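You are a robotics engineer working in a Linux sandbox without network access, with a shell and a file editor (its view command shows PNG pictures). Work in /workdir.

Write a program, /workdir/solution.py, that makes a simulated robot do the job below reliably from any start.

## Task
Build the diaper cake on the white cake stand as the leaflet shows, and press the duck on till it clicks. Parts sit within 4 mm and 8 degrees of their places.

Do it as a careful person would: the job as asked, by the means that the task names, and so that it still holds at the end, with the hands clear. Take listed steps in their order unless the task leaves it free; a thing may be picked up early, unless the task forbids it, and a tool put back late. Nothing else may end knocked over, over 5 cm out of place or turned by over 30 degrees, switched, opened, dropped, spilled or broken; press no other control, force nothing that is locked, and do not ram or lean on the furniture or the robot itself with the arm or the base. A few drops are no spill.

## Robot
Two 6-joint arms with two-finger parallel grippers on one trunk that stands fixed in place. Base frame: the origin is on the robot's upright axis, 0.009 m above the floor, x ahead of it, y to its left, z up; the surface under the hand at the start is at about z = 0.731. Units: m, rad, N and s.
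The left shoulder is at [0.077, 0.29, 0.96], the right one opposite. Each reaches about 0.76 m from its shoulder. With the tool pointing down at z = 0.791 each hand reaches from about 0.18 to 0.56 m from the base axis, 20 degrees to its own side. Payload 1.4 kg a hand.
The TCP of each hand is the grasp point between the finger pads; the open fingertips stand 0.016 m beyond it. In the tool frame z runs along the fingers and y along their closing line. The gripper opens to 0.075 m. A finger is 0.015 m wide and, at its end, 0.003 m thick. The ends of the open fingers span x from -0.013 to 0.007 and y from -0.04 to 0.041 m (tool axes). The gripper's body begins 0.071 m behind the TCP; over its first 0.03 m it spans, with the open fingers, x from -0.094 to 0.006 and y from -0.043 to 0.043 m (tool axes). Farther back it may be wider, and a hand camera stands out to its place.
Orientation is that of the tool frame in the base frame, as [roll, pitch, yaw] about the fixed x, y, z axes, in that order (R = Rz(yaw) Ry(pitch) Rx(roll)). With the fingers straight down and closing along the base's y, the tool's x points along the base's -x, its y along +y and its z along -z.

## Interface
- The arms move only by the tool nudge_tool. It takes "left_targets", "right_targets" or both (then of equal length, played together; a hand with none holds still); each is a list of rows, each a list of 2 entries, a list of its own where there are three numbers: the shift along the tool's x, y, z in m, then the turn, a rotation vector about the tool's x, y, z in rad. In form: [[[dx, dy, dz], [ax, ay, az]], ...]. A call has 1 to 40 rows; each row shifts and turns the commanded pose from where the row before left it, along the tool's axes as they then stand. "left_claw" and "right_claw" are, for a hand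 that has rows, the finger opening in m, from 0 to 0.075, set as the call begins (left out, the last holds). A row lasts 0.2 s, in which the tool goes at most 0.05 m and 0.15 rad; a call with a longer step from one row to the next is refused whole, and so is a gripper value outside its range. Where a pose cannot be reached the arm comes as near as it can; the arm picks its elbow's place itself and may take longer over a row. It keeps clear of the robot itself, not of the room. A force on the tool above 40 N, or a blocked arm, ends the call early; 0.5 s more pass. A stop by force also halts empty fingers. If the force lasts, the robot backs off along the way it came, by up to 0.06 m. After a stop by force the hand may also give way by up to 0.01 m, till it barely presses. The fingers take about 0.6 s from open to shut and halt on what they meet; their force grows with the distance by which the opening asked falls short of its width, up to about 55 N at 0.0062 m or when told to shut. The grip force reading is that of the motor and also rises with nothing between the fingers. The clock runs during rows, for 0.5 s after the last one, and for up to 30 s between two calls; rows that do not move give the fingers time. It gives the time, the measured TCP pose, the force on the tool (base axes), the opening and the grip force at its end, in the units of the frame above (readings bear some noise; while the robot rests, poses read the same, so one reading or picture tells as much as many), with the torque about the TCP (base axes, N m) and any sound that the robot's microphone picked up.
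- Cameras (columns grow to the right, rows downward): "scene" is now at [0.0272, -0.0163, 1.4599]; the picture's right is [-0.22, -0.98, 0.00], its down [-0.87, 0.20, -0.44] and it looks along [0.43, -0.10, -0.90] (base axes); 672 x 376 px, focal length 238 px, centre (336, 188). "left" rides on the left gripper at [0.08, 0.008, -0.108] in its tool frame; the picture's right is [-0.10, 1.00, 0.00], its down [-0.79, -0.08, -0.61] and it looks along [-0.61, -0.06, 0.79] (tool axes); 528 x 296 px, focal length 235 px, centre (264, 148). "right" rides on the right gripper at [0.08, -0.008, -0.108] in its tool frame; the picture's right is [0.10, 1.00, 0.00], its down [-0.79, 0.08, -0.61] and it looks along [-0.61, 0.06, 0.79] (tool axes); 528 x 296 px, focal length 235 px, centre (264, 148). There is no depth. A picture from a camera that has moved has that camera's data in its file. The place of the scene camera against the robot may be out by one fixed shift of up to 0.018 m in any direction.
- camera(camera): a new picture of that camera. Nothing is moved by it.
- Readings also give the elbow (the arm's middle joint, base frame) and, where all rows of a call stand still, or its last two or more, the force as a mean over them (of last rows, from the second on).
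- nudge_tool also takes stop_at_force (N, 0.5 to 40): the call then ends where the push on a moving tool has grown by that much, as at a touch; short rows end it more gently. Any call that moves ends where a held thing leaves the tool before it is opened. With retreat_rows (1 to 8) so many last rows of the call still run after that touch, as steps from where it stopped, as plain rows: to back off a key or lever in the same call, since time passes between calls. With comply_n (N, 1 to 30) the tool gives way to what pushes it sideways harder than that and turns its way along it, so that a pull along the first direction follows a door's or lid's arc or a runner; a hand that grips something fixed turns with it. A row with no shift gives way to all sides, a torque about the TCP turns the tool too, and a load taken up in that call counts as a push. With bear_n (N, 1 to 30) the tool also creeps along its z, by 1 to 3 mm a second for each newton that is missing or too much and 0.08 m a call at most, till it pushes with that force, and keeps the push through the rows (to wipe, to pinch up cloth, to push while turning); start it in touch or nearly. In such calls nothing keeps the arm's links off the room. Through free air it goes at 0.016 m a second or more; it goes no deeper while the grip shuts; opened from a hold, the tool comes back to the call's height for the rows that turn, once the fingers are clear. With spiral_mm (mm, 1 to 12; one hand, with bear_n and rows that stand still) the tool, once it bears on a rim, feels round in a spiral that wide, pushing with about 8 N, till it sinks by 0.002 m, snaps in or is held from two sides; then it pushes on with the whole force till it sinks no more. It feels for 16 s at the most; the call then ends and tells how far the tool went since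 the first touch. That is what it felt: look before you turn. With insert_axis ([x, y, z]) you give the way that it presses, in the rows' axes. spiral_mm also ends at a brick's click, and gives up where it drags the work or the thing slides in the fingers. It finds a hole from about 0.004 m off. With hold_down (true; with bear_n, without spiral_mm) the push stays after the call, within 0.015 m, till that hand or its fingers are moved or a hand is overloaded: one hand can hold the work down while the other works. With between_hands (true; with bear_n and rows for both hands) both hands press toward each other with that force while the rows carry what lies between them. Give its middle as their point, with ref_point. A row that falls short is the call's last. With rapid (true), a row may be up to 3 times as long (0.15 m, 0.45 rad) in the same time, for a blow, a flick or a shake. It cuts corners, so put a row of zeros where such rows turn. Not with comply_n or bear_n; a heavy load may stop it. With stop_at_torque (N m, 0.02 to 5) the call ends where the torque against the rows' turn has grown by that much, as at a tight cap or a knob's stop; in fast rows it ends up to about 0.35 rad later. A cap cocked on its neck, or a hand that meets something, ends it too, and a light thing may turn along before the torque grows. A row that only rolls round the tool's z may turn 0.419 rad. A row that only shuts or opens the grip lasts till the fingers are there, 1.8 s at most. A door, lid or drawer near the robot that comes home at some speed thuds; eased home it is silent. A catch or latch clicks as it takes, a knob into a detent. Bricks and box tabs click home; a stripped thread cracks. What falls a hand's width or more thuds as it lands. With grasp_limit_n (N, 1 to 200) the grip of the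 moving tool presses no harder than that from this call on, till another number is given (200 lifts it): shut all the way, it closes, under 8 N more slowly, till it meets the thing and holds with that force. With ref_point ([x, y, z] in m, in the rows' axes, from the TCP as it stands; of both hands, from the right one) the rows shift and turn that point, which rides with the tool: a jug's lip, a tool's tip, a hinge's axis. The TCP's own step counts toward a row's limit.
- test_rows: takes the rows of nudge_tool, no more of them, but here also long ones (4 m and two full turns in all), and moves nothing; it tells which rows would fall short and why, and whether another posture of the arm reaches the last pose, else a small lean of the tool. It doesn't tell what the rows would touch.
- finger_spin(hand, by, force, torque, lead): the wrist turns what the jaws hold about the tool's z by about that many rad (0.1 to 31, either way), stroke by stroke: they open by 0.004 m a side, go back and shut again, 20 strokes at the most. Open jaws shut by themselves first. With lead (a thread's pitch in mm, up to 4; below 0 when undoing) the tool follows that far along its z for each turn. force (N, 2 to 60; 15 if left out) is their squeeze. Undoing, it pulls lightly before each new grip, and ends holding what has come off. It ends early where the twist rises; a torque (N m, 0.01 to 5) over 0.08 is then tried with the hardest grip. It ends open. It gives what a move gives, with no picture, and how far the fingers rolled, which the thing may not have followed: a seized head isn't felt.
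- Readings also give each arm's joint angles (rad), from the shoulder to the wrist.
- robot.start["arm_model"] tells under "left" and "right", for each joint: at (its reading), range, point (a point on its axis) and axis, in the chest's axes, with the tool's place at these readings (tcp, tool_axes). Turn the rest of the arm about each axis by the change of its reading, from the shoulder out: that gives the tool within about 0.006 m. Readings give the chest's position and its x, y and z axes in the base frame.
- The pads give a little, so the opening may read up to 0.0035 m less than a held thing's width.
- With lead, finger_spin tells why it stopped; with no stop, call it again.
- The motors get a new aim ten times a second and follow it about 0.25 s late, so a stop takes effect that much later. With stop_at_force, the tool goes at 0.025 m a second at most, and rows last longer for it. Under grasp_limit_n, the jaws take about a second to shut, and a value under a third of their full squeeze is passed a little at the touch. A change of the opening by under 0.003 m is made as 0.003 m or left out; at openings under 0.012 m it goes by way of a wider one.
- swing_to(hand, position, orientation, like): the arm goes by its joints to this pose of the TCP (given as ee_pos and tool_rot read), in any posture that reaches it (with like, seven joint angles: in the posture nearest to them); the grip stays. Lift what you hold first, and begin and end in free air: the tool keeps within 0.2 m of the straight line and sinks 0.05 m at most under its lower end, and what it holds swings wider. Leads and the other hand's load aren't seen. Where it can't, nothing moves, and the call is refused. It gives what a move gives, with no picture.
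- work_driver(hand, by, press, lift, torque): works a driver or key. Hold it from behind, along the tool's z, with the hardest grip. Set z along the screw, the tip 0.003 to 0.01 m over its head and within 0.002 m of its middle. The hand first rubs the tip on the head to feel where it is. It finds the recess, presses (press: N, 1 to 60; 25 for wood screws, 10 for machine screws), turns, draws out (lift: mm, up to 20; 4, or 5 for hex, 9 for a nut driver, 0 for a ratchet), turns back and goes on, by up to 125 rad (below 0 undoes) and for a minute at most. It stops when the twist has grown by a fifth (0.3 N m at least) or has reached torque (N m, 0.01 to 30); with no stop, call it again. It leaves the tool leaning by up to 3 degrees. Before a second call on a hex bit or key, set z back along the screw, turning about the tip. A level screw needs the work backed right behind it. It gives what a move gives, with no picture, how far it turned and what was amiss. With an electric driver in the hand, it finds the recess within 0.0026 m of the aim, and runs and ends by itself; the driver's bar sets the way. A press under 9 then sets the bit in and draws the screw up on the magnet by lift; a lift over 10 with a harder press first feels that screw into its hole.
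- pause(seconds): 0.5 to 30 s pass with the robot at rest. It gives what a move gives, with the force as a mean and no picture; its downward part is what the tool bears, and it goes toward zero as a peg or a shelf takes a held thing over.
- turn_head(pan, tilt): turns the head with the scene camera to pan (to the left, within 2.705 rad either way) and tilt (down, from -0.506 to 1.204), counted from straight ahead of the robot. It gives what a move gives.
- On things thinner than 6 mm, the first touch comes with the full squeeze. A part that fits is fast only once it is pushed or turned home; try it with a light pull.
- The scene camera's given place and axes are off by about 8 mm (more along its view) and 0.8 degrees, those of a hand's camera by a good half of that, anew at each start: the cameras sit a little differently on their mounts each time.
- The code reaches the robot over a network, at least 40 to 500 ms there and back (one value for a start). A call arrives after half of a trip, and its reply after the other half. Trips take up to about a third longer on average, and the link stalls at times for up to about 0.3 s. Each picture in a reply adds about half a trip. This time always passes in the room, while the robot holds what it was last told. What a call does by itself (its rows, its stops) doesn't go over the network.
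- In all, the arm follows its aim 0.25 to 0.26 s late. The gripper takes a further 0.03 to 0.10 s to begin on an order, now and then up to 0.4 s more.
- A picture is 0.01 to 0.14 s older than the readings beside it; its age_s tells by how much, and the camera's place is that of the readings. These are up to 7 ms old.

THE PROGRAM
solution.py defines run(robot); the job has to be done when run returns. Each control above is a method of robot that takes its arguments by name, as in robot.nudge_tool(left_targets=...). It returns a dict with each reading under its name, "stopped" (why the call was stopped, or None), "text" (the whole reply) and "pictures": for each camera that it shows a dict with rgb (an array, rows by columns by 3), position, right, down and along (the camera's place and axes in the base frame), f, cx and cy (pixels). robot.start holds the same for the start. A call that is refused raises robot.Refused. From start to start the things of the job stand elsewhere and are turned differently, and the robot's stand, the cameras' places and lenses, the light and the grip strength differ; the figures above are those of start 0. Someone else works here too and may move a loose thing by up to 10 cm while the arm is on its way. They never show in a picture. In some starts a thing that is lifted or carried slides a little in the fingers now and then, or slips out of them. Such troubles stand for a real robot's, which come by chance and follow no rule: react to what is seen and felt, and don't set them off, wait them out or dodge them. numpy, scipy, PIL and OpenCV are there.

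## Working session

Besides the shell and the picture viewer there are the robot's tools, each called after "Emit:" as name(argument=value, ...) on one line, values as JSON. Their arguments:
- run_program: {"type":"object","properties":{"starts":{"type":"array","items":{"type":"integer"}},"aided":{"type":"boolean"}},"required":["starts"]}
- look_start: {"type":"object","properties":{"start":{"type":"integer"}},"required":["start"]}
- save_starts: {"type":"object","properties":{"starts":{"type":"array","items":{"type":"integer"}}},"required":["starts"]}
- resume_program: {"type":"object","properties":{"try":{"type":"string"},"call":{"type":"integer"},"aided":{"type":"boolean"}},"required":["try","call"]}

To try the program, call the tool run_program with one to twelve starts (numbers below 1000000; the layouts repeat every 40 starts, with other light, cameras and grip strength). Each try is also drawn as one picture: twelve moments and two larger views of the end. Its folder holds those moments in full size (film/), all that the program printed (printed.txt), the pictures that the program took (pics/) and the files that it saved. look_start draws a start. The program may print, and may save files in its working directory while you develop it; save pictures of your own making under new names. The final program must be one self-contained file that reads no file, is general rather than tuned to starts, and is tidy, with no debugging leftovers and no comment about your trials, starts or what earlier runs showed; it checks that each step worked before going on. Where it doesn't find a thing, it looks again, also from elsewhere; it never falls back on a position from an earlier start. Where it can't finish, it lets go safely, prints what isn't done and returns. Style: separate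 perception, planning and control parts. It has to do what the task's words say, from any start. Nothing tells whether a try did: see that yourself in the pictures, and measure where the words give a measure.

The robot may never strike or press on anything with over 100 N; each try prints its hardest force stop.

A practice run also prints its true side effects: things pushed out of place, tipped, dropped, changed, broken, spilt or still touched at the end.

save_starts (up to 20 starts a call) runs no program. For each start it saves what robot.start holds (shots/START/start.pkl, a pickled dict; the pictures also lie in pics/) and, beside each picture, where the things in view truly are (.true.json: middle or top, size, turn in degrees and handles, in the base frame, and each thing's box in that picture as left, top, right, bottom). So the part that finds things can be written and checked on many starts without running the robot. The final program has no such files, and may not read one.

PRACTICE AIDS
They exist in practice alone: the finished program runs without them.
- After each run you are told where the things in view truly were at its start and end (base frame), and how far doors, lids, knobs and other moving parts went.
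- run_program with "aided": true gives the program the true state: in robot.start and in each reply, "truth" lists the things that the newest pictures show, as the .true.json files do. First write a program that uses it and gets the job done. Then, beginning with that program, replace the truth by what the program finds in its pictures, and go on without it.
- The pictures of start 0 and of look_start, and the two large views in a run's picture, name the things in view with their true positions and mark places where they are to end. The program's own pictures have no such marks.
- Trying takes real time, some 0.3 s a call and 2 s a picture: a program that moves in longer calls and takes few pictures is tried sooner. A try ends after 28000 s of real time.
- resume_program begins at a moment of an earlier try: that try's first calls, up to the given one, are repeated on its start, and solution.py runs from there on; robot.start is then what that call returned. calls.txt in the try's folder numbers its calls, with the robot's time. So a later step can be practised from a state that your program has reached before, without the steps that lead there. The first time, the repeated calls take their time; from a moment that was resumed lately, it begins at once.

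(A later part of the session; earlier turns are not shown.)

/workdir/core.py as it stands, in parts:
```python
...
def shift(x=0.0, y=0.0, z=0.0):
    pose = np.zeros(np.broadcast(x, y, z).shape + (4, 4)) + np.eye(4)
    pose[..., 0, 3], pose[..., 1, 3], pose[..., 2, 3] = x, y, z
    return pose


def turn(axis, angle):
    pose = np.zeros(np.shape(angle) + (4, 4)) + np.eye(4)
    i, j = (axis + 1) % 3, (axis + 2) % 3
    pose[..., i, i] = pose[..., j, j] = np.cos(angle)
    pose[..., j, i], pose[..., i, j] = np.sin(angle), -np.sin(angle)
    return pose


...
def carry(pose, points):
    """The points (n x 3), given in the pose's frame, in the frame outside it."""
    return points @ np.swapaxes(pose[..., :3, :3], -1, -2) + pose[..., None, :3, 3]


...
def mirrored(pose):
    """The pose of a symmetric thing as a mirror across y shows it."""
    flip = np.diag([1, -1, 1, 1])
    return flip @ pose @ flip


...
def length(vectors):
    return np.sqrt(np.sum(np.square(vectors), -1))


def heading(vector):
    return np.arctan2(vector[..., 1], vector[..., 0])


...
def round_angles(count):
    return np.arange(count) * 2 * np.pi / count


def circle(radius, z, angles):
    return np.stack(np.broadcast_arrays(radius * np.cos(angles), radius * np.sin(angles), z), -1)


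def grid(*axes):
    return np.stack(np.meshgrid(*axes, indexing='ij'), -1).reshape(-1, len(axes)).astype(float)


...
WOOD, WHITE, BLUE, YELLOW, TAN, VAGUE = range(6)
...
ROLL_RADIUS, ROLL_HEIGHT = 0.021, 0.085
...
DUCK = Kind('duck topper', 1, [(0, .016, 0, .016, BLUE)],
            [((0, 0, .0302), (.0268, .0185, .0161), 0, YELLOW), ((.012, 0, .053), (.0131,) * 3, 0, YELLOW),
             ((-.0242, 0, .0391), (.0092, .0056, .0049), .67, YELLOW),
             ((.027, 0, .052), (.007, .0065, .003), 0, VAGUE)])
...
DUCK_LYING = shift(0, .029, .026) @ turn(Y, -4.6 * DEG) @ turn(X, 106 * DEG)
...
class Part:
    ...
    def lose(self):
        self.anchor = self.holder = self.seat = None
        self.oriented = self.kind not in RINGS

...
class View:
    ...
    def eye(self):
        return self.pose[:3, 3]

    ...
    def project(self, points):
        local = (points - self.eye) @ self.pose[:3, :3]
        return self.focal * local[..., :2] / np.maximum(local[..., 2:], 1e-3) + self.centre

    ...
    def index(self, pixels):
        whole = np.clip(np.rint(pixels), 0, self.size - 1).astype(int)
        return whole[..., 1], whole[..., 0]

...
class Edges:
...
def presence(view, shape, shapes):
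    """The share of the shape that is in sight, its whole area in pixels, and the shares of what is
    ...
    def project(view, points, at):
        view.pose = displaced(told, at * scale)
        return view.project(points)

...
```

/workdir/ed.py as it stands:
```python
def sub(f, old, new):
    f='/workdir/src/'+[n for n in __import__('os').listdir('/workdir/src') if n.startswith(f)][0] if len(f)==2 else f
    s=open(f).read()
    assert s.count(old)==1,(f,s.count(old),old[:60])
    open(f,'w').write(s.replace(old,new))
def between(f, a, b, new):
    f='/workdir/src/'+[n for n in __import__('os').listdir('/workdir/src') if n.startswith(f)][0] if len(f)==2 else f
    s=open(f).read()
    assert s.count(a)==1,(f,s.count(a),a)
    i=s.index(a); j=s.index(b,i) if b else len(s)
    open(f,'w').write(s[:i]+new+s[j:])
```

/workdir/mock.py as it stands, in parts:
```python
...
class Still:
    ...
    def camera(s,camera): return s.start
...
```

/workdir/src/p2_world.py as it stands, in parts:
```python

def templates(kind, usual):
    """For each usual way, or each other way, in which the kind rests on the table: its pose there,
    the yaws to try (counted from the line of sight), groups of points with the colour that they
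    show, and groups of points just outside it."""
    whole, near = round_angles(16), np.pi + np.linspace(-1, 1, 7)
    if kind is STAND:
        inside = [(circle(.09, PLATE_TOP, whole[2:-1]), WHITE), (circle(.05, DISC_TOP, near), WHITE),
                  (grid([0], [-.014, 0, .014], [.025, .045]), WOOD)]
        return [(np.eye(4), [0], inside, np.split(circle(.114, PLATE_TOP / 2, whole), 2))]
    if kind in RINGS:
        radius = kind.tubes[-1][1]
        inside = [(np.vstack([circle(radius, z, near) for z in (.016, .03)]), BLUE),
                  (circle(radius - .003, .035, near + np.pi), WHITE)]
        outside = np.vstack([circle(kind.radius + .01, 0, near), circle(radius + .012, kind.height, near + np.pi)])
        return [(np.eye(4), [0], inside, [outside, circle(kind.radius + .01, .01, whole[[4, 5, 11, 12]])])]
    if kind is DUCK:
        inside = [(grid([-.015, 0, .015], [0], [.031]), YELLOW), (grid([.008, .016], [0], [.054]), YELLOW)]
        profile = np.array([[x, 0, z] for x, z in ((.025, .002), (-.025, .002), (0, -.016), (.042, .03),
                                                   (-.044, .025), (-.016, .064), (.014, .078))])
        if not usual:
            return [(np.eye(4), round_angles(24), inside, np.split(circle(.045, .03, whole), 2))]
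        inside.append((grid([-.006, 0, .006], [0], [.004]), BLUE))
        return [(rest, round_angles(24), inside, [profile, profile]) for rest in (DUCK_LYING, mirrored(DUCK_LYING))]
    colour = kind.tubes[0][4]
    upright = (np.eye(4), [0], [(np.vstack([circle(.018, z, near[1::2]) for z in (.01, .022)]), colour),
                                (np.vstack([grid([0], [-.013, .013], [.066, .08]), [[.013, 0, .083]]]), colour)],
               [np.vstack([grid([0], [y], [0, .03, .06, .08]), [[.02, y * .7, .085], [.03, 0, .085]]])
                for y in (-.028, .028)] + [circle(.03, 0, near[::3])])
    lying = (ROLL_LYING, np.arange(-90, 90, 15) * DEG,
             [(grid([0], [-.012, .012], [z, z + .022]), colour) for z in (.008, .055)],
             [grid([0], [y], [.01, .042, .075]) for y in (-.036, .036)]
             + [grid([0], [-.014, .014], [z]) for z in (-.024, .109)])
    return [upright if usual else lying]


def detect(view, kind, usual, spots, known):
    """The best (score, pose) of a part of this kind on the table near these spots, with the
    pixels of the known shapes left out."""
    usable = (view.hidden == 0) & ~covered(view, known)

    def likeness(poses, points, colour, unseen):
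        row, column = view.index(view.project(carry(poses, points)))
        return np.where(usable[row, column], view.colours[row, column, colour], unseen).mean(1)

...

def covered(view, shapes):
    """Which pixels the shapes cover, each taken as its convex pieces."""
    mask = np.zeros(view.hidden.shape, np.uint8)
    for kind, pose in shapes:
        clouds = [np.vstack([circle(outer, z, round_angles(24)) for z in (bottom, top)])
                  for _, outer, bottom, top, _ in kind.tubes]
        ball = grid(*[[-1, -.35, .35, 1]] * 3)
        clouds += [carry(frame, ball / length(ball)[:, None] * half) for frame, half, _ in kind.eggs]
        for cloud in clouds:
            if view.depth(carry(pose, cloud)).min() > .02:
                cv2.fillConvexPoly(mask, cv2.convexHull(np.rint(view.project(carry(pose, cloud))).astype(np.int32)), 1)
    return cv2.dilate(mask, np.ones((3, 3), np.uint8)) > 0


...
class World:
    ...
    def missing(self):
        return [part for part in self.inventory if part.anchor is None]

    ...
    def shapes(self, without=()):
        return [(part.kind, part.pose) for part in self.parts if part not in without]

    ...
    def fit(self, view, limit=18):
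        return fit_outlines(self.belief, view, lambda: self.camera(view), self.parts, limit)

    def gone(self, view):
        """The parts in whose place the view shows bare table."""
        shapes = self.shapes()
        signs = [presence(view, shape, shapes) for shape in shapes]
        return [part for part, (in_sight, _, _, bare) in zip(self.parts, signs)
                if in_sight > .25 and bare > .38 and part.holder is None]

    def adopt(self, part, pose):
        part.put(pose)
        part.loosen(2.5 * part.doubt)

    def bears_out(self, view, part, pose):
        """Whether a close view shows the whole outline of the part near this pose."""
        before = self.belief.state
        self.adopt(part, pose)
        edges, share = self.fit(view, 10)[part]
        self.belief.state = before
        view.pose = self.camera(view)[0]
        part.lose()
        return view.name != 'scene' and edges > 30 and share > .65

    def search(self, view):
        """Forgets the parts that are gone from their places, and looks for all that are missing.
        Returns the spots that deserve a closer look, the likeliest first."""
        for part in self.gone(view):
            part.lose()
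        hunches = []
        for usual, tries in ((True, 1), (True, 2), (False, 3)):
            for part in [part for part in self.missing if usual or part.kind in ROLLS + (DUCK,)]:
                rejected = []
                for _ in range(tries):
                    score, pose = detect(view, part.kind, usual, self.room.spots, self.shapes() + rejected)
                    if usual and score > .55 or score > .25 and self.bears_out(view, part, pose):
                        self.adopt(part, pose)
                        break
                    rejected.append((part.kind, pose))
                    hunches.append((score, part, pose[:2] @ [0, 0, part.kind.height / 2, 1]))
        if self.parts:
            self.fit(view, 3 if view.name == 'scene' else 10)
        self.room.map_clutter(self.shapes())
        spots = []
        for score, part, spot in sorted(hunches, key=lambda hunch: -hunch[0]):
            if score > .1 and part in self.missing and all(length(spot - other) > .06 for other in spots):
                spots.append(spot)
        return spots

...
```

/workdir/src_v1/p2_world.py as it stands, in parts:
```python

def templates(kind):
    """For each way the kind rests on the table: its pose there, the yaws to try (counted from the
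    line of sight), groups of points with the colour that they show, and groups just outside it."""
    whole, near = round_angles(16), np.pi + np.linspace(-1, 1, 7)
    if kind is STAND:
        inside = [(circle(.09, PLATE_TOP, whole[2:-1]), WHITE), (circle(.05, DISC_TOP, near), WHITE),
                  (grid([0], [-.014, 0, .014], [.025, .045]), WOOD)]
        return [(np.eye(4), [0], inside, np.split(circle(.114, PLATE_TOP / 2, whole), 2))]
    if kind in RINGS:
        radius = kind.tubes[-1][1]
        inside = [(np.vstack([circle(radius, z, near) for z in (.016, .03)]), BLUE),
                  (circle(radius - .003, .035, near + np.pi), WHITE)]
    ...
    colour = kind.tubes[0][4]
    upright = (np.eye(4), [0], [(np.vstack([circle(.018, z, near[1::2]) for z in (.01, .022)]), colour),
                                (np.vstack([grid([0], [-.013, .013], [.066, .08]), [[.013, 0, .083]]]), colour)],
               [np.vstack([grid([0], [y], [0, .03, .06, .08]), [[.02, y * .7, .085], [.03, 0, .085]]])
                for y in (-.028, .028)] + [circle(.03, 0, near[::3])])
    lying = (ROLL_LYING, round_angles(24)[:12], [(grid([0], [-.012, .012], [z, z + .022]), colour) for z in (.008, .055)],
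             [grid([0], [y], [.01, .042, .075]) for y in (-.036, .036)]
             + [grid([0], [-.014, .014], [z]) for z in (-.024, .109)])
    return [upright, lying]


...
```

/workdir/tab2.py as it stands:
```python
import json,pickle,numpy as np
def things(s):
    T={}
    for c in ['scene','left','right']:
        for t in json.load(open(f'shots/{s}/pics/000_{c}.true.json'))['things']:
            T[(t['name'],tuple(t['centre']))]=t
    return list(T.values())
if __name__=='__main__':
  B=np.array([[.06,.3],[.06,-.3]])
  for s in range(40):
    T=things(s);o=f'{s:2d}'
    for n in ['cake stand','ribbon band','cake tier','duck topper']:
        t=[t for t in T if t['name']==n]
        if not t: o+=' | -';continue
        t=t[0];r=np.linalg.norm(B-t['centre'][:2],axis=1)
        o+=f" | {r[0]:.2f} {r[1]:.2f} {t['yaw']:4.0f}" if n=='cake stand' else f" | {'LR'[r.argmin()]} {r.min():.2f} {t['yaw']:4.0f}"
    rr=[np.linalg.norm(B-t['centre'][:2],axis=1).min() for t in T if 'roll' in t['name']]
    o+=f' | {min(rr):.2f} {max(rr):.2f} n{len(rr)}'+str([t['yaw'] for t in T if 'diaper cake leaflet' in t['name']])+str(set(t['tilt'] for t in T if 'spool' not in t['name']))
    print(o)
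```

```bash
cd /workdir && cat src/p4_control.py src/p5_job.py
```

```text
# ======================================================================================
# Control: friction makes each joint trail its aim, so the aim leads by what was last needed.
# ======================================================================================

class Arm:
    PLAY = np.array([.004, .012, .011, .008, .007, .006])
    STIFFNESS = np.array([80, 80, 80, 11, 10, 10])  # N m per rad
    ROW_SHIFT, ROW_TURN, MOST_ROWS = 0.048, 0.145, 32

    def __init__(self, world, side):
        self.world, self.side, self.model = world, side, world.arms[side]
        self.aim, self.wanted = self.model.joints.copy(), self.model.joints.copy()
        self.way = np.ones(6, int)  # the way that each joint was last driven
        self.moved = np.zeros(6, bool)  # the joints that the last move drove
        self.lead = np.array([0 * self.PLAY, self.PLAY, -self.PLAY])  # by way, then by joint
        self.reply = world.robot.start

    @staticmethod
    def steps(path):
        tools = link_frames(np.asarray(path))[:, 6]
        moves = inverse(tools[:-1]) @ tools[1:]
        return np.stack([moves[:, :3, 3], rotation_vector(moves)], 1)

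    def row_counts(self, path):
        return (length(self.steps(path)) / [self.ROW_SHIFT, self.ROW_TURN]).max(1)

    def send(self, aims, claw=None, rest=0, **options):
        """Drives the aim through these joint angles. Tells whether the call ran to its end."""
        path = [self.aim]
        for aim in aims:
            count = int(1.1 * self.row_counts([path[-1], aim])[0]) + 1
            path += list(np.linspace(path[-1], aim, count + 1)[1:])
        path += [path[-1]] * rest
        if claw is not None:
            options[self.side + '_claw'] = float(np.clip(claw, 0, WIDE_OPEN))
        for first in range(0, len(path) - 1, self.MOST_ROWS):
            stretch = path[first:first + self.MOST_ROWS + 1]
            options[self.side + '_targets'] = self.steps(stretch).round(7).tolist()
            self.reply = self.world.robot.nudge_tool(**options)
            self.world.read(self.reply)
            self.aim = stretch[-1]
            if self.reply['stopped'] or any('out of reach' in key for key in self.reply):
                self.aim = self.wanted = self.model.joints.copy()
                return False
        return True

    def drive(self, path, free=True, **options):
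        """Takes the joints through these angles, one row each. In free air it learns the leads."""
        aims, turning_point = [], self.model.joints
        moved = np.zeros(6, bool)
        for joints in path:
            going = abs(joints - turning_point) > .003
            self.way = np.where(going, np.sign(joints - turning_point), self.way).astype(int)
            turning_point, moved = np.where(going, joints, turning_point), moved | going
            aims.append(np.where(moved, joints + self.lead[self.way, range(6)], self.aim))
        self.wanted, self.moved = np.array(path[-1]), moved
        done = self.send(np.clip(aims, JOINT_LOW - .005, JOINT_HIGH + .005), **options)
        self.model.slack = self.way.astype(float)
        if done and free:
            self.learn()
        return done

    def learn(self):
        self.lead[self.way, range(6)] += .6 * self.moved * np.clip(self.wanted - self.model.joints, -.02, .02)

    def follow(self, corners, pace=1.0, **options):
        """Goes along straight lines in joint space, easing in and out."""
        corners = np.vstack([self.model.joints, corners])
        dense = np.vstack([corners[:1]] + [np.linspace(a, b, 9)[1:] for a, b in zip(corners, corners[1:])])
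        covered_rows = np.r_[0, np.cumsum(self.row_counts(dense) + 1e-9)]
        count = int(covered_rows[-1] / (.8 * pace)) + 3
        speeds = np.minimum(np.minimum(np.arange(count), np.arange(count)[::-1]) + .7, 2.5)
        marks = np.cumsum(speeds) / speeds.sum() * covered_rows[-1]
        return self.drive(np.transpose([np.interp(marks, covered_rows, column) for column in dense.T]), **options)

    @property
    def load(self):
        return next((part for part in self.world.parts if part.holder is self.model), None)

    def check(self, done):
        why = self.reply['stopped'] or 'out of reach'
        for part in self.world.parts:
            if part.holder and ('left the tool' in why or part.holder.gap < GRIPS[part.kind].held[0]):
                part.lose()
                raise Slipped(f'the {part.kind.name} has slipped out of the fingers')
        if not done:
            raise self.setback(f'the {self.side} arm did not get there: {why}')

    def setback(self, why):
        """A failure, whose posture later plans will avoid."""
        self.model.setbacks.append(self.model.joints)
        return Failed(why)

    def travel(self, goal, **options):
        """Goes to these joint angles, clear of everything. Tells whether there was a way."""
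        path = Space(self.world, self.model, with_other_arm=True, with_load=True).path(goal)
        if path is not None:
            self.check(self.follow(path, .7 if self.load else 1, **options))
        return path is not None

    def park(self):
        goal = park_joints(self.side)
        if abs(goal - self.model.joints).max() > .1 and not self.travel(goal):
            raise Failed(f'the {self.side} arm finds no way back')

    def glide(self, tool, step=0.007, **options):
        """Moves the tool along a straight line to this pose."""
        start = self.model.tool
        move = np.r_[tool[:3, 3] - start[:3, 3], rotation_vector(tool @ inverse(start))]
        count = int(max(length(move[:3]), .12 * length(move[3:])) / step) + 1
        tools = np.array([displaced(start, share * move) for share in np.linspace(0, 1, count + 1)[1:]])
        self.check(self.drive(self.model.solve(tools, self.way_between(start, tool)), **options))

    def way_between(self, start, end):
        change = self.model.solve(end) - self.model.solve(start)
        return np.where(abs(change) > .003, np.sign(change), self.way)

    def miss(self, tool, point=(0, 0, 0)):
        """How far a point that rides with the tool is from where this tool pose would have it."""
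        return ((self.model.tool - tool) @ np.r_[point, 1])[:3]

    def settle(self, tool, tolerance, point=(0, 0, 0), upright_weight=0.5, tries=8):
        """Runs up to the pose, each joint the way it turns for going down, till the tool is there."""
        way = self.way_between(tool, shift(z=-.03) @ tool)
        joints = self.model.solve(tool, way)
        for attempt in range(tries):
            near = length(self.miss(tool, point) * [1, 1, upright_weight]) < tolerance * (1 + .1 * attempt)
            if near and (self.way == way)[1:4].all():
                break
            self.check(self.drive([joints - back * way * self.PLAY for back in (1, 1, .6, .25, 0)]))

    def lower(self, tool, depth):
        """Goes straight down from this pose in ever shorter stages, until something holds the tool up.
        Tells how far above the end it has stayed."""
        for left in (.085, .06, .036, .018, .008, .003, 0):
            if left < depth - .004 or not left:
                goal = shift(z=left - depth) @ tool
                self.glide(goal, min(.005, .0015 + left / 8), free=False)
                if self.miss(goal)[Z] > .005:
                    break
                if left:
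                    self.learn()
        return self.miss(shift(z=-depth) @ tool)[Z]

    def feel_round(self):
        """Circles ever wider with a light push down. Tells whether the tool has sunk."""
        start = self.model.tool
        for radius in (.0012, .002, .0028, .0036, .0045):
            spiral = circle(radius * np.minimum(np.arange(1, 15) / 3, 1), -.007, np.arange(14) * 30 * DEG)
            self.check(self.drive(self.model.solve(shift(*np.vstack([spiral, [0, 0, -.007]]).T) @ start), free=False))
            if self.miss(start)[Z] < -.0035:
                return True
        return False

    def push_down(self, point, forces):
        """Presses a point of the tool straight down, harder and harder, and eases off again: each
        joint is wound up like a spring by its share of the load. Tells whether a click was heard."""
        frames, relaxed = self.model.frames(self.model.joints), self.aim
        axes = frames[range(6), :3, JOINT_AXES]
        wind_up = -np.cross(axes, carry(frames[6], point[None]) - frames[:6, :3, 3])[:, Z] / self.STIFFNESS
        for force in forces:
            done = self.send(np.linspace(self.aim, relaxed + force * wind_up, 5)[1:], rest=2)
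            clicked = 'click' in self.reply['text'].lower()
            if clicked or not done or length(self.miss(frames[6], point)) > .012:
                break
        self.check(self.send(np.linspace(self.aim, relaxed, 9)[1:], rest=1))
        return clicked

    def grip(self, opening, force=200):
        self.check(self.send([], claw=opening, rest=1, grasp_limit_n=force))


# ======================================================================================
# The job
# ======================================================================================

IN_HAND = np.array([.0008, .0005, .0008, .015, .015, .015])  # how a part shifts as the fingers shut
MOST_SETBACKS = 14


class Builder:
    def __init__(self, robot):
        self.world = World(robot)
        self.arms = {side: Arm(self.world, side) for side in SIDES}
        self.seats, self.finished, self.clicked = None, [], False

    def other(self, arm):
        return next(other for other in self.arms.values() if other is not arm)

    # ---- Getting to know the scene ----

    def measure_hands(self):
        """Finds each hand camera's mount from pictures of the fingers, shut and open."""
        for side, arm in self.arms.items():
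            arm.follow([[arm.model.joints[0], .1, 1.6, 1.3, 0, 0]], claw=0, rest=3)
            shots = [(self.world.picture(side), arm.model.gap)]
            arm.send([], claw=WIDE_OPEN, rest=4)
            arm.model.mount = fit_mount(arm.model.mount, shots + [(self.world.picture(side), arm.model.gap)])
            arm.follow([park_joints(side)])

    def calibrate(self, arm):
        """Finds the arm's errors from two looks at the table."""
        swing, sign = heading(self.world.stand.middle - arm.model.shoulder[:3, 3]), SIDES[arm.side]
        for joints in ([swing + sign * .25, .1, 1.55, 1.45, 0, 0], [swing + sign * .7, .3, 1.4, 1.45, 0, sign * 1.1]):
            arm.check(arm.follow([joints], rest=1))
            self.world.look(arm.side)
        arm.park()

    def view_from(self, arm, target, **wishes):
        """Brings the arm's camera to look at the target. Tells whether that could be done."""
        return any(arm.travel(joints, claw=WIDE_OPEN, rest=1)
                   for joints in itertools.islice(viewpoints(self.world, arm.model, target, **wishes), 4))

    def park(self):
        for arm in sorted(self.arms.values(), key=lambda arm: -arm.model.tool[Z, 3]):
            try:
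                arm.park()
            except Failed:
                self.other(arm).park()
                arm.glide(shift(z=.04) @ arm.model.tool, free=False)
                arm.park()

    def take_stock(self):
        """Clears and empties the hands, and finds everything on the table anew."""
        world = self.world
        if world.room:
            self.park()
        hunches = world.survey()
        for arm in self.arms.values():
            if arm.load:
                self.set_aside(arm, arm.load)
                arm.park()
            if not arm.model.calibrated and world.stand in world.parts:
                self.calibrate(arm)
        for x, y in hunches + list(grid([.58, .33], [-.48, -.16, .16, .48])):
            if world.missing:
                arm = self.arms['left' if y > 0 else 'right']
                self.other(arm).park()
                if self.view_from(arm, (x, y, 0), height=75 * DEG, distance=.32):
                    world.search(world.look(arm.side))
        if world.stand in world.missing:
            raise Failed('the cake stand is not to be seen')

    def find_bow(self, ring):
        """Looks at a ring from several sides until its bow stands out. Tells whether it did."""
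        world, evidence = self.world, np.zeros(len(BOW_TURNS))
        sides = heading(-ring.middle) + np.array([70, -70, 0, 120, -120, 35, -35]) * DEG
        for count, side in enumerate(sides):
            if evidence.max() > 8:
                bow = heading(ring.pose[:3, X]) + BOW + BOW_TURNS[evidence.argmax()]
                side = bow + np.sign(wrap(sides[2] - bow)) * (65 - 15 * (count % 3)) * DEG
            eye = ring.middle + circle(.15, 0, side)
            arm = min(self.arms.values(), key=lambda arm: length(eye - arm.model.shoulder[:3, 3]))
            self.other(arm).park()
            if self.view_from(arm, ring.middle, side=side, height=55 * DEG):
                view = self.confirm(arm.side, ring)
                evidence += bow_evidence(view, (ring.kind, ring.pose), world.shapes())
            rivals = abs(wrap(BOW_TURNS - BOW_TURNS[evidence.argmax()])) > 7 * DEG
            if evidence.max() > max(60, evidence[rivals].max() + 25):
                break
        ring.anchor = ring.anchor @ turn(Z, BOW_TURNS[ndimage.gaussian_filter1d(evidence, 1, mode='wrap').argmax()])
        ring.oriented = evidence.max() > 15

    def confirm(self, camera, part):
        """Looks, and makes sure that this part and all others in sight are still where they were."""
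        view = self.world.look(camera, part)
        gone = self.world.gone(view)
        edges, share = view.support[part]
        if camera != 'scene' and edges > 40 and share < .3:
            gone.append(part)
        for each in gone:
            each.lose()
        if gone:
            raise Failed(f'the {gone[0].kind.name} is no longer where it was')
        return view

    def choose_seats(self):
        """Turns the plan of the cake so that the duck and the rolls are easiest to set."""
        world, stand = self.world, self.world.stand
        if not world.of(DUCK):
            raise Failed('the duck is not to be seen')
        stand.anchor = shift(*stand.anchor[:3, 3])
        duck = Transfers(world, world.of(DUCK)[0], [part for part in world.parts if part is not stand])
        plans = [cake_seats(stand, phase) for phase in TURNS]
        costs = np.array([min(duck.plan(seats[DUCK][0])[0], 100) + min(plan_press(world, seats[DUCK][0].pose)[0], 100)
                          for seats in plans])
        self.seats = plans[min(np.argsort(costs)[:6],
                               key=lambda i: 3 * costs[i] + sum(ring_order(world, plans[i][kind])[0] for kind in ROLLS))]

    # ---- Moving one part ----

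    def pick(self, arm, part, grasp):
        world, grip, opening = self.world, GRIPS[part.kind], opening_for(part)
        self.other(arm).park()
        if not arm.travel(arm.model.solve(pre_grasp(part.pose @ grasp)), claw=opening if part.seat else WIDE_OPEN, rest=1):
            arm.model.setbacks.append(arm.model.solve(part.pose @ grasp))
            raise Failed(f'there is no way to the {part.kind.name}')
        part.loosen(part.doubt / 10)
        for camera in ('scene', arm.side):
            self.confirm(camera, part)
        tool = part.pose @ grasp
        arm.glide(shift(z=.028) @ tool, claw=opening)
        arm.settle(shift(z=.028) @ tool, .15 * (opening - grip.width))
        arm.glide(tool, free=False)
        if arm.miss(tool)[Z] > .007:
            raise arm.setback(f'the fingers did not get round the {part.kind.name}')
        if not part.seat:
            arm.settle(tool, .0015, upright_weight=1)
        arm.grip(0, grip.force)
        if not grip.held[0] < arm.model.gap < grip.held[1]:
            arm.grip(opening)
            raise arm.setback(f'the {part.kind.name} is not between the fingers')
        local, seat = inverse(arm.model.tool) @ part.pose, part.seat
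        centred = arm.model.tool @ shift(y=-(local @ grasp)[Y, 3]) @ local
        part.put(centred, all_ways(.002, .08) if part.kind is DUCK else IN_HAND * (1 + (part.kind in RINGS)), arm.model)
        part.seat = None
        arm.glide(shift(z=max(.03, seat.approach[Z] if seat else 0)) @ arm.model.tool, free=False)
        world.look(arm.side, part)

    def place(self, arm, part, seat):
        world = self.world
        spins = turn(Z, TURNS if part.kind in ROLLS else np.zeros(1))
        costs = seat.rate(Space(world, arm.model), spins @ inverse(part.local), -.002)
        if not np.isfinite(costs).any():
            raise arm.setback(f'the {part.kind.name} cannot be set down as it is held')
        drop, spin = np.unravel_index(costs.argmin(), costs.shape)

        def tool_at(*offset):
            return shift(*offset) @ seat.pose @ spins[spin] @ inverse(part.local)

        if not arm.travel(arm.model.solve(tool_at(*seat.approach)), rest=1):
            arm.model.setbacks.append(arm.model.solve(tool_at(0, 0, 0)))
            raise Failed(f'there is no way to the place of the {part.kind.name}')
        cameras = [arm.side]
        if seat.stand:
            helper = self.other(arm)
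            worker = np.vstack([coarse_balls(arm.model, arm.model.solve(tool_at(*offset)))
                                for offset in (seat.approach, (0, 0, 0))])
            target = seat.pose[:3, 3] + [0, 0, min(seat.hover, .05) + .02]
            cameras.append(helper.side if self.view_from(helper, target, height=40 * DEG, worker=worker) else 'scene')
            world.loosen_cake(.001)
            self.confirm('scene', world.stand)
        self.watch(part, cameras)
        try:
            self.insert(arm, part, seat, tool_at, DROPS[drop], cameras)
        except Slipped:
            part.put(seat.pose)
        except Failed:
            for offset in ((0, 0, seat.hover), seat.approach):
                arm.glide(tool_at(*offset), free=False)
            raise
        self.release(arm, part, seat, cameras)

    def watch(self, part, cameras):
        part.loosen(IN_HAND / 2)
        for camera in cameras:
            self.world.look(camera, part)

    def insert(self, arm, part, seat, tool_at, drop, cameras):
        """Lowers the held part into its seat, and begins again if it catches or arrives askew."""
        for attempt in range(4):
            arm.glide(tool_at(0, 0, seat.hover), .012, rest=1)
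            if seat.stand:
                self.watch(part, cameras)
            arm.settle(tool_at(0, 0, seat.hover), seat.precision, part.local[:3, 3])
            short = arm.lower(tool_at(0, 0, seat.hover), seat.hover - drop)
            if short > .003 and seat.stand and part.kind in (TIER, DUCK) and arm.feel_round():
                height = part.pose[Z, 3] - seat.pose[Z, 3] + .005
                short = arm.lower(tool_at(0, 0, height), height - drop)
            if seat.stand:
                self.world.loosen_cake(.001 if short < .004 else .003, .0005)
            if short < .004:
                self.watch(part, cameras)
                off = part.pose[:3, 3] - seat.pose[:3, 3]
                if off[Z] < drop + .004 and length(off[:2]) < seat.precision + .001 * (1 + attempt):
                    return
        raise arm.setback(f'the {part.kind.name} does not go down into its place')

    def release(self, arm, part, seat, cameras):
        """Opens the fingers as far as there is room, draws back and sees how the part has come to rest."""
        world, grip = self.world, GRIPS[part.kind]
        space = Space(world, arm.model, without=[part])
        way_up = arm.model.solve(shift(z=np.array([0, .015, .03])) @ arm.model.tool)
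        spare = np.arange(.003, .0121, .001)
        room = np.array([space.clearance(way_up, grip.width + 2 * each).min() for each in spare])
        level = turn(Z, heading((part.pose @ inverse(seat.pose))[:3, X])) @ seat.pose
        level[:3, 3] = np.r_[part.pose[:2, 3], seat.pose[Z, 3]]
        part.put(level)
        part.loosen(part.doubt / 5)
        part.seat = seat if seat.stand else None
        part.placings += bool(seat.stand)
        arm.grip(grip.width + 2 * spare[np.argmax(np.minimum(spare, 2 * room + .002))])
        arm.glide(shift(z=.025) @ arm.model.tool, .004)
        arm.glide(pre_grasp(shift(z=-.025) @ arm.model.tool), rest=1)
        world.loosen_cake(.0005, .0005)
        edges, shares = np.transpose([world.look(camera, part, all_ways(.006, .12)).support[part] for camera in cameras])
        if edges.sum() > 30 and edges @ shares < .3 * edges.sum():
            part.lose()
            raise Failed(f'the {part.kind.name} is not where it was let go')

    def set_aside(self, arm, part):
        """Sets a held part down on a free spot of the table."""
        space, rest = Space(self.world, arm.model), resting(part)
        spots = Transfers(self.world, part).free_spots()
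        tools = turn(Z, TURNS) @ rest @ inverse(part.local)
        costs = np.array([Seat(part.kind, shift(*spot)).rate(space, tools, -.002)[0] for spot in spots])
        spot, way = np.unravel_index(costs.argmin(), costs.shape)
        self.place(arm, part, Seat(part.kind, shift(*spots[spot]) @ turn(Z, TURNS[way]) @ rest))

    def move(self, parts, seat):
        """Makes the first move of the best way of bringing one of these parts to the seat."""
        options = [Transfers(self.world, part) for part in parts]
        for directly in (len(parts) > 1, False):
            plans = [(*option.plan(seat, directly), option.part) for option in options]
            cost, side, grasp, target, part = min(plans, key=lambda plan: plan[0])
            if np.isfinite(cost):
                self.pick(self.arms[side], part, grasp)
                self.place(self.arms[side], part, target)
                return True
        return False

    # ---- The leaflet's steps ----

    def fill(self, kind, seats):
        """Fills the seats of one step, and sets anew what does not sit well."""
        world = self.world
        for _ in range(4 * len(seats) + 6):
            seated = [part for part in world.of(kind) if part.seat]
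            loose = [part for part in world.of(kind) if not part.seat]
            for ring in seated + loose:
                if not ring.oriented:
                    self.find_bow(ring)
            astray = [part for part in seated if part.seat.misfit(part) > min(.55 + .12 * part.placings, 1)]
            if any(self.move([part], part.seat) for part in astray):
                continue
            if len(seated) == len(seats):
                return
            if not loose:
                raise Failed(f'a {kind.name} is not to be seen')
            if not self.move(loose, seats[ring_order(world, seats)[1][0] if kind in ROLLS else 0]):
                raise Failed(f'no hand can bring the {kind.name} to its place')
        raise Failed(f'the {kind.name} does not stay in its place')

    def press_duck(self):
        """Lays the shut fingers across the duck's back and presses until it clicks."""
        world, duck = self.world, self.world.of(DUCK)[0]
        cost, side, press = plan_press(world, duck.pose)
        arm, helper = self.arms[side], self.other(self.arms[side])
        above = shift(z=.035) @ duck.pose @ press
        helper.park()
        if not np.isfinite(cost) or not arm.travel(arm.model.solve(above), rest=1):
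            raise Failed('there is no way to press on the duck')
        arm.grip(0)
        worker = np.vstack([coarse_balls(arm.model), coarse_balls(arm.model, arm.model.solve(duck.pose @ press))])
        cameras = [side, helper.side if self.view_from(helper, duck.middle, height=30 * DEG, worker=worker) else 'scene']
        for camera in cameras:
            self.confirm(camera, duck)
        above = shift(z=.024) @ duck.pose @ press
        arm.glide(above)
        arm.settle(above, .001, BLADE)
        if arm.lower(above, .027) < .012:
            self.clicked = arm.push_down(BLADE, np.arange(5, 36, 3))
        failure = arm.setback('the duck has not clicked')
        arm.glide(shift(z=.035) @ arm.model.tool, free=False, rest=1)
        world.loosen_cake(.002)
        duck.loosen([0, 0, .003, 0, 0, .05])
        for camera in cameras:
            self.confirm(camera, duck)
        if not self.clicked:
            raise failure

    def work(self):
        self.take_stock()
        if not self.seats:
            self.choose_seats()
        for kind, seats in self.seats.items():
            if kind not in self.finished or kind is DUCK and not self.clicked:
                self.fill(kind, seats)
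                self.finished.append(kind)
        if not self.clicked:
            self.press_duck()
        self.park()

    def build(self):
        self.measure_hands()
        for _ in range(MOST_SETBACKS):
            try:
                return self.work()
            except (Failed, self.world.robot.Refused) as failure:
                print('Setback:', failure)


def run(robot):
    Builder(robot).build()
```

```bash
cd /workdir && cat dbg.py e6.py t_det.py build.py ed.py tr.sh
```

```text
import pickle, time, traceback
np.set_printoptions(precision=1, suppress=True, linewidth=200)
REC = None
def say(*a):
    with open('trace.txt', 'a') as f: print(len(REC.log), *a, file=f)
class Recorder:
    def __init__(self, robot):
        global REC; REC = self
        self.r = robot; self.start = robot.start; self.Refused = robot.Refused; self.log = []; self.looks = []; self.truth = robot.start.get('truth') or []; self.t0 = time.time()
    def __getattr__(self, name):
        def call(**kw):
            out = getattr(self.r, name)(**kw)
            self.log.append((name, kw, {k: v for k, v in out.items() if k != 'pictures'}))
            if name == 'camera': self.truth = out.get('truth') or []
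            else:
                odd = {k: v for k, v in out.items() if v and not k.startswith(('left_', 'right_', 'chest', 'head')) and 'joints allow' not in k and k not in ('time', 'text', 'truth', 'pictures')}
                if odd: say('   !!', odd)
            return out
        return call
    def save(self):
        pickle.dump((self.log, self.looks), open('log.pkl', 'wb'))
def versus(w, p):
    """estimate minus truth, both counted from the stand (mm)"""
    T = [t for t in REC.truth if t['name'] == p.kind.name]; S = [t for t in REC.truth if t['name'] == 'cake stand']
    if S: REC.stand = S[0]
    if p.anchor is None or not T or not w.of(STAND) or 'stand' not in vars(REC): return ''
    mine = p.middle - w.of(STAND)[0].pose[:3, 3]
    bow = lambda t: circle({BAND: .003, TIER: .001}.get(p.kind, 0), 0, t['yaw'] * DEG + BOW)
    d = [mine - (np.array(t['centre']) - bow(t) - REC.stand['centre'] + [0, 0, .105]) for t in T]; i = int(np.argmin(length(np.array(d))))
    return f"est-true {d[i] * 1e3} true yaw {T[i]['yaw']} tilt {T[i]['tilt']}"
def state(w, p):
    if not w.of(STAND): return ''
    P = p.pose
    return f"{p.kind.name[:6]} at {(p.middle - w.of(STAND)[0].pose[:3, 3]) * 1e3} yaw {heading(P[:3, 0]) / DEG:.0f} tilt {np.arccos(min(1, P[2, 2])) / DEG:.1f} {versus(w, p)}"
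def hook(cls, name, before=None, after=None):
    f = getattr(cls, name)
    def g(self, *a, **k):
        if before: before(self, *a, **k)
        out = f(self, *a, **k)
        if after: after(self, out, *a, **k)
        return out
    setattr(cls, name, g)
FOCUS = [None]
def _fit(w, sup, view, *a, **k):
    REC.looks.append((len(REC.log), view.name, view.pose, np.packbits(view.hidden > 0), [(p.kind.name, p.pose) for p in w.parts], REC.truth))
    p = FOCUS[0]; n = sum(a for a, b in sup.values())
    say('  look', view.name, f'all {n} {sum(a * b for a, b in sup.values()) / max(n, 1):.2f}', f'part {sup[p][0]} {sup[p][1]:.2f} ' + state(w, p) if p in sup else '')
hook(World, 'look', after=lambda w, v, *a, **k: _fit(w, v.support, v))
hook(World, 'search', after=lambda w, o, v: _fit(w, {}, v))
hook(World, 'gone', after=lambda w, out, v: out and say('  GONE', [(p.kind.name, p.middle.round(2).tolist(), np.round(presence(v, (p.kind, p.pose), w.shapes()), 2).tolist()) for p in out]))
def _pick(b, arm, part, grasp, *a, **k):
    FOCUS[0] = part; t = part.pose @ grasp
    say('PICK', arm.side, part.kind.name, (part.middle * 1e3).round(), f'pitch {np.arccos(-t[2, 2]) / DEG:.0f} q {arm.model.solve(t)} t={time.time() - REC.t0:.0f} cpu={time.process_time():.0f}')
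hook(Builder, 'pick', before=_pick)
hook(Builder, 'place', before=lambda b, arm, part, seat, *a, **k: say('PLACE', 'cake' if seat.stand else 'table', seat.local[:3, 3] * 1e3, f'yaw {heading(seat.local[:3, 0]) / DEG:.0f}'))
hook(Arm, 'glide', after=lambda a, o, tool, *x, **k: say('  glide miss', a.miss(tool) * 1e3, f'z {tool[2, 3] * 1e3:.0f} F', a.reply[a.side + '_contact_force']))
hook(Arm, 'settle', after=lambda a, o, tool, tol, point=(0, 0, 0), *x, **k: say('  settle miss', a.miss(tool, point) * 1e3))
hook(Arm, 'grip', after=lambda a, o, *x, **k: say('  grip', x, a.model.gap, a.reply[a.side + '_grip_force']))

def is_start(robot, *ns):
    return any(np.allclose(robot.start['left_ee_pos'], STARTS[n], atol=.002) for n in ns)
STARTS = {0: [0.307, 0.1274, 0.9614], 1: [0.3026, 0.1376, 0.9666], 2: [0.3509, 0.178, 0.9632], 3: [0.3135, 0.1035, 0.9729], 4: [0.2886, 0.4181, 0.9773], 5: [0.3081, 0.2437, 0.9685], 6: [0.2879, 0.4307, 0.9701], 7: [0.3322, 0.2762, 1.0135], 8: [0.3037, 0.1369, 0.9677], 9: [0.2924, 0.4145, 0.9806], 10: [0.2771, 0.4424, 1.009], 11: [0.285, 0.1733, 0.9989], 12: [0.2827, 0.4364, 0.9729], 13: [0.3094, 0.1296, 1.0093], 14: [0.2848, 0.2748, 1.0123], 15: [0.2708, 0.4468, 0.97], 16: [0.3001, 0.1568, 1.0289], 17: [0.2801, 0.3952, 1.0083], 18: [0.2553, 0.0965, 1.0135], 19: [0.2843, 0.4319, 1.0102], 20: [0.3254, 0.2233, 0.972], 21: [0.3207, 0.0874, 0.9637], 22: [0.3239, 0.2233, 1.004], 23: [0.3266, 0.2247, 1.0005], 24: [0.1979, 0.5214, 0.9652], 25: [0.3225, 0.2254, 1.0025], 26: [0.3553, 0.2547, 0.9686], 27: [0.3538, 0.2511, 0.9629], 28: [0.3291, 0.218, 0.975], 29: [0.2672, 0.0659, 0.9772], 30: [0.2785, 0.4409, 1.0092], 31: [0.3212, 0.2299, 0.9664], 32: [0.3369, 0.252, 0.9645], 33: [0.3465, 0.1894, 0.9623], 34: [0.2968, 0.1505, 0.9689], 35: [0.264, 0.4669, 1.0064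], 36: [0.2951, 0.4074, 0.9601], 37: [0.3246, 0.2234, 0.986], 38: [0.3341, 0.2078, 0.973], 39: [0.3052, 0.1323, 0.9696]}
def duck_grip(centre, tilt):
    g = make_grip(DUCK); n = 0
    for pitch in np.arange(-160, 161, 10) * DEG:
        for way in (-90 * DEG, 90 * DEG):
            if abs(pitch) > .8: g.tools[n] = turn(Z, TURNS) @ shift(*centre) @ turn(Y, tilt * DEG) @ turn(Z, way) @ pinch(pitch); n += 1
    GRIPS[DUCK] = g
hook(Arm, 'send', after=lambda a, o, *x, **k: k.get('rest') == 2 and say('  push', a.reply[a.side + '_contact_force'], 'blade', (carry(a.model.tool, BLADE[None])[0] - a.world.stand.pose[:3, 3]) * 1e3, 'pitch', round(np.arccos(-a.model.tool[2, 2]) / DEG, 1), 'aim', (a.aim - a.model.joints) * 1e3))
_init = Failed.__init__
Failed.__init__ = lambda s, *a: (say('FAILED', *a), _init(s, *a))[1]
def work(self):
    self.take_stock()
    if not self.seats: self.choose_seats()
    if not self.clicked: self.fill(DUCK, self.seats[DUCK]); self.press_duck()
    self.park()
Builder.work = work
MOST_SETBACKS = 3
def run(robot):
    robot = Recorder(robot)
    try: Builder(robot).build()
    except Exception: print(traceback.format_exc()[-300:])
    robot.save()
from ov import *
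from mock import Still
for d in sorted(glob.glob('runs/01[345]_*')):
    run,s=int(d[5:8]),int(d.split('start')[1]);get,L,log=load(run,s)
    for i in [min(L)]+([64] if (run,s)==(15,4) else []):
        v,sh,T=get(i);v.told_pose=v.pose;w=World(Still(s));w.room=Room(v);o=[];t0=time.time();h=w.search(v)
        for p in w.parts:
                P,k=p.pose,p.kind
                e,t=min([(length(p.middle[:2]-t['centre'][:2]),t['yaw']) for t in T if t['name']==k.name] or [(9,0)])
                if e>.03 or (k is DUCK and abs(wrap(heading(P[:3,0])-t*DEG))>.1) or (P[2,2]<.9)!=(k is DUCK) or P[2,1]<-.1: o.append(f'{k.name} e {e:.3f} zz {P[2,2]:.1f} zy {P[2,1]:.1f} yaw {heading(P[:3,0])/DEG:.0f}/{t}')
        print(run,s,i,o,[p.kind.name for p in w.missing],h,round(time.time()-t0))
"""build.py [debug file ...]: concatenates src/p*.py (+ debug parts) into solution.py; always writes core.py"""
import sys,glob
code=''.join(open(f).read() for f in sorted(glob.glob('/workdir/src/p*.py')))
open('/workdir/core.py','w').write(code)
if len(sys.argv)>1:
    open('/workdir/solution.py','w').write(code+''.join('\n\n'+open(f).read() for f in sys.argv[1:] if f!='final'))
def sub(f, old, new):
    f='/workdir/src/'+[n for n in __import__('os').listdir('/workdir/src') if n.startswith(f)][0] if len(f)==2 else f
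    s=open(f).read()
    assert s.count(old)==1,(f,s.count(old),old[:60])
    open(f,'w').write(s.replace(old,new))
def between(f, a, b, new):
    f='/workdir/src/'+[n for n in __import__('os').listdir('/workdir/src') if n.startswith(f)][0] if len(f)==2 else f
    s=open(f).read()
    assert s.count(a)==1,(f,s.count(a),a)
    i=s.index(a); j=s.index(b,i) if b else len(s)
    open(f,'w').write(s[:i]+new+s[j:])
#!/bin/bash
# tr.sh RUN START from to
awk -v a=$3 -v b=$4 '$1+0>=a && $1+0<=b' runs/$(printf %03d $1)_start$2*/trace.txt | sed 's/  */ /g; s/\[ /[/g; s/est-true/e/; s/true yaw/ty/; s/\.0 tilt/ t/g; s/ miss//; s/ look//; s/ F \[.*//; s/diaper at//; s/ribbon at//; s/duck t at//; s/cake t at//; s/terry at//' | cut -c1-170
```

```bash
cd /workdir && cat > /tmp/e.py <<'EOF'
from ed import *
sub('p2','''def templates(kind, usual):
    """For each usual way, or each other way, in which the kind rests on the table: its pose there,
    the yaws to try (counted from the line of sight), groups of points with the colour that they
    show, and groups of points just outside it."""''','''def templates(kind):
    """For each way in which the kind rests on the table, the usual one first: its pose there,
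    the yaws to try (counted from the line of sight), groups of points with the colour that they
    show, and groups of points just outside it."""''')
sub('p2','''        if not usual:
            return [(np.eye(4), round_angles(24), inside, np.split(circle(.045, .03, whole), 2))]
        inside.append((grid([-.006, 0, .006], [0], [.004]), BLUE))
        return [(rest, round_angles(24), inside, [profile, profile]) for rest in (DUCK_LYING, mirrored(DUCK_LYING))]
''','''        socket = (grid([-.006, 0, .006], [0], [.004]), BLUE)
        return ([(rest, round_angles(24), inside + [socket], [profile, profile])
                 for rest in (DUCK_LYING, mirrored(DUCK_LYING))]
                + [(np.eye(4), round_angles(24), inside, np.split(circle(.045, .03, whole), 2))])
''')
sub('p2','    return [upright if usual else lying]','    return [upright, lying]')
between('p2','def detect(view','def covered(','''def detect(view, kind, template, spots, known):
    """The best (score, pose) of the template on the table near these spots, with the pixels of the
    known shapes left out."""
    rest, yaws, inside, outside = template
    usable = (view.hidden == 0) & ~covered(view, known)

    def likeness(poses, points, colour, unseen):
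        row, column = view.index(view.project(carry(poses, points)))
        return np.where(usable[row, column], view.colours[row, column, colour], unseen).mean(1)

    def scores(places):
        poses = shift(*places[:, :2].T) @ turn(Z, heading(places[:, :2] - view.eye[:2]) + places[:, 2]) @ rest
        within = [likeness(poses, points, colour, .25) for points, colour in inside]
        around = [.25 + .75 * likeness(poses, points, WOOD, .7) - .25 * likeness(poses, points, inside[0][1], 0)
                  for points in outside]
        return np.prod(within, 0) * np.sqrt(np.prod(np.maximum(around, 0), 0)), poses

    def explained(pose):
        """How much of its colours a pose accounts for, less what it wrongly covers."""
        in_sight, area, matching, _ = presence(view, (kind, pose), known)
        return area * in_sight * (matching - .5)

    if len(yaws) > 1:
        row, column = view.index(view.project(np.c_[spots, np.full(len(spots), ROLL_RADIUS)]))
        spots = spots[usable[row, column] & (view.colours[row, column, inside[0][1]] > .5)]
    if not len(spots):
        return 0.0, np.eye(4)
    places = np.c_[np.repeat(spots, len(yaws), 0), np.tile(yaws, len(spots))]
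    places = places[np.argsort(-scores(places)[0])[:30]]
    fine = grid(np.linspace(-.004, .004, 5), np.linspace(-.004, .004, 5), [0])
    total, poses = scores((places[:, None] + fine).reshape(-1, 3))
    tops = total.reshape(len(places), -1).argmax(1) + len(fine) * np.arange(len(places))
    rivals = []
    for top in tops[total[tops] >= (.55 if len(yaws) > 1 else 1) * total.max()]:
        alike = (abs(total - total[top]) <= .07 * total[top]) & (length((poses - poses[top]).reshape(-1, 16)) < .01)
        rivals.append(shift(*poses[alike, :3, 3].mean(0) - poses[top, :3, 3]) @ poses[top])
    return total.max(), max(rivals, key=explained)


''')
between('p2','    def bears_out(','        if self.parts:\n            self.fit(view, 3','''    def bears_out(self, view, part, pose):
        """The share of the part's outline that a close view shows near this pose."""
        before = self.belief.state
        self.adopt(part, pose)
        edges, share = self.fit(view, 10)[part]
        self.belief.state = before
        view.pose = self.camera(view)[0]
        part.lose()
        return share * (edges > 30)

    def search(self, view):
        """Forgets the parts that are gone from their places, and looks for all that are missing.
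        Returns the spots that deserve a closer look, the likeliest first."""
        for part in self.gone(view):
            part.lose()
        for part in self.missing:
            if part.kind is not DUCK:
                score, pose = detect(view, part.kind, templates(part.kind)[0], self.room.spots, self.shapes())
                if score > .55:
                    self.adopt(part, pose)
        hunches = []
        for part in self.missing:
            known = self.shapes()
            for _ in range(3):
                found = [detect(view, part.kind, each, self.room.spots, known) for each in templates(part.kind)]
                shares = [view.name != 'scene' and score > .2 and self.bears_out(view, part, pose) for score, pose in found]
                if max(shares) > .65:
                    self.adopt(part, found[np.argmax(shares)][1])
                    break
                score, pose = max(found, key=lambda each: each[0])
                known.append((part.kind, pose))
                hunches.append((score + found[0][0], part, pose[:2] @ [0, 0, part.kind.height / 2, 1]))
''')
EOF
python /tmp/e.py 2>&1 || (cp /tmp/e.py . && python e.py); cat ov.py mock.py; ls runs | tail -20
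```

```text
"""ov.py RUN START cols k idx...: overlays of logged looks"""
from tools import *
import json,glob
def load(run,s):
    d=glob.glob(f'runs/{int(run):03d}_start{s}*')[0];log,looks=pickle.load(open(d+'/log.pkl','rb'));L={}
    for i,name,pose,hid,shapes,truth in looks: L[i]=(name,pose,hid,shapes,truth)
    files=dict(zip([i+1 for i,l in enumerate(log) if l[0]=='camera'][::-1],sorted(glob.glob(d+'/pics/*.png'),key=lambda f:int(f.split('/')[-1].split('_')[0]))[::-1]))
    def get(i):
        name,pose,hid,shapes,truth=L[i];f=files[i][:-4];j=json.load(open(f+'.json'))
        rgb=cv2.imread(f+'.png')[...,::-1]
        v=View(dict(rgb=rgb,f=j.get('f',j.get('focal_px')),cx=rgb.shape[1]/2,cy=rgb.shape[0]/2,right=[1,0,0],down=[0,1,0],along=[0,0,1],position=[0,0,0]),name)
        v.pose=pose;v.hidden=np.unpackbits(hid)[:v.hidden.size].reshape(v.hidden.shape)
        return v,[(KN[n],p) for n,p in shapes],truth
    return get,L,log
if __name__=='__main__':
    get,L,log=load(*sys.argv[1:3]);ims=[]
    for i in map(int,sys.argv[5:]):
        v,sh,T=get(i);im=draw(v,sh,float(sys.argv[4]));cv2.putText(im,str(i),(5,20),0,.6,(0,0,255),2);ims.append(im)
    mont.mont(ims,int(sys.argv[3]),'v/a.png')
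from tools import *
from tab2 import things
class Still:
    def __init__(s,n): s.start=pickle.load(open(f'shots/{n}/start.pkl','rb'))
    def camera(s,camera): return s.start
def mock(n):
    w=World(Still(n));v=w.picture('scene');w.room=Room(v)
    for t in things(n):
        if t['name'] in KN:
            k=KN[t['name']];p=[q for q in w.missing if q.kind is k][0];p.put(shift(*t['centre'][:2])@turn(Z,t['yaw']*DEG)@(DUCK_LYING if k is DUCK else np.eye(4)),on_table(.003))
    w.fit(v,8);w.room.map_clutter(w.shapes())
    for h,a in w.arms.items(): a.joints=park_joints(h)
    return w
010_start16
010_start33
010_start35
011_start14
011_start33
012_start12
012_start33
012_start35
013_start32
013_start33
014_start31
014_start32
014_start33
014_start38
015_start0
015_start1
015_start2
015_start3
015_start4
015_start5
```

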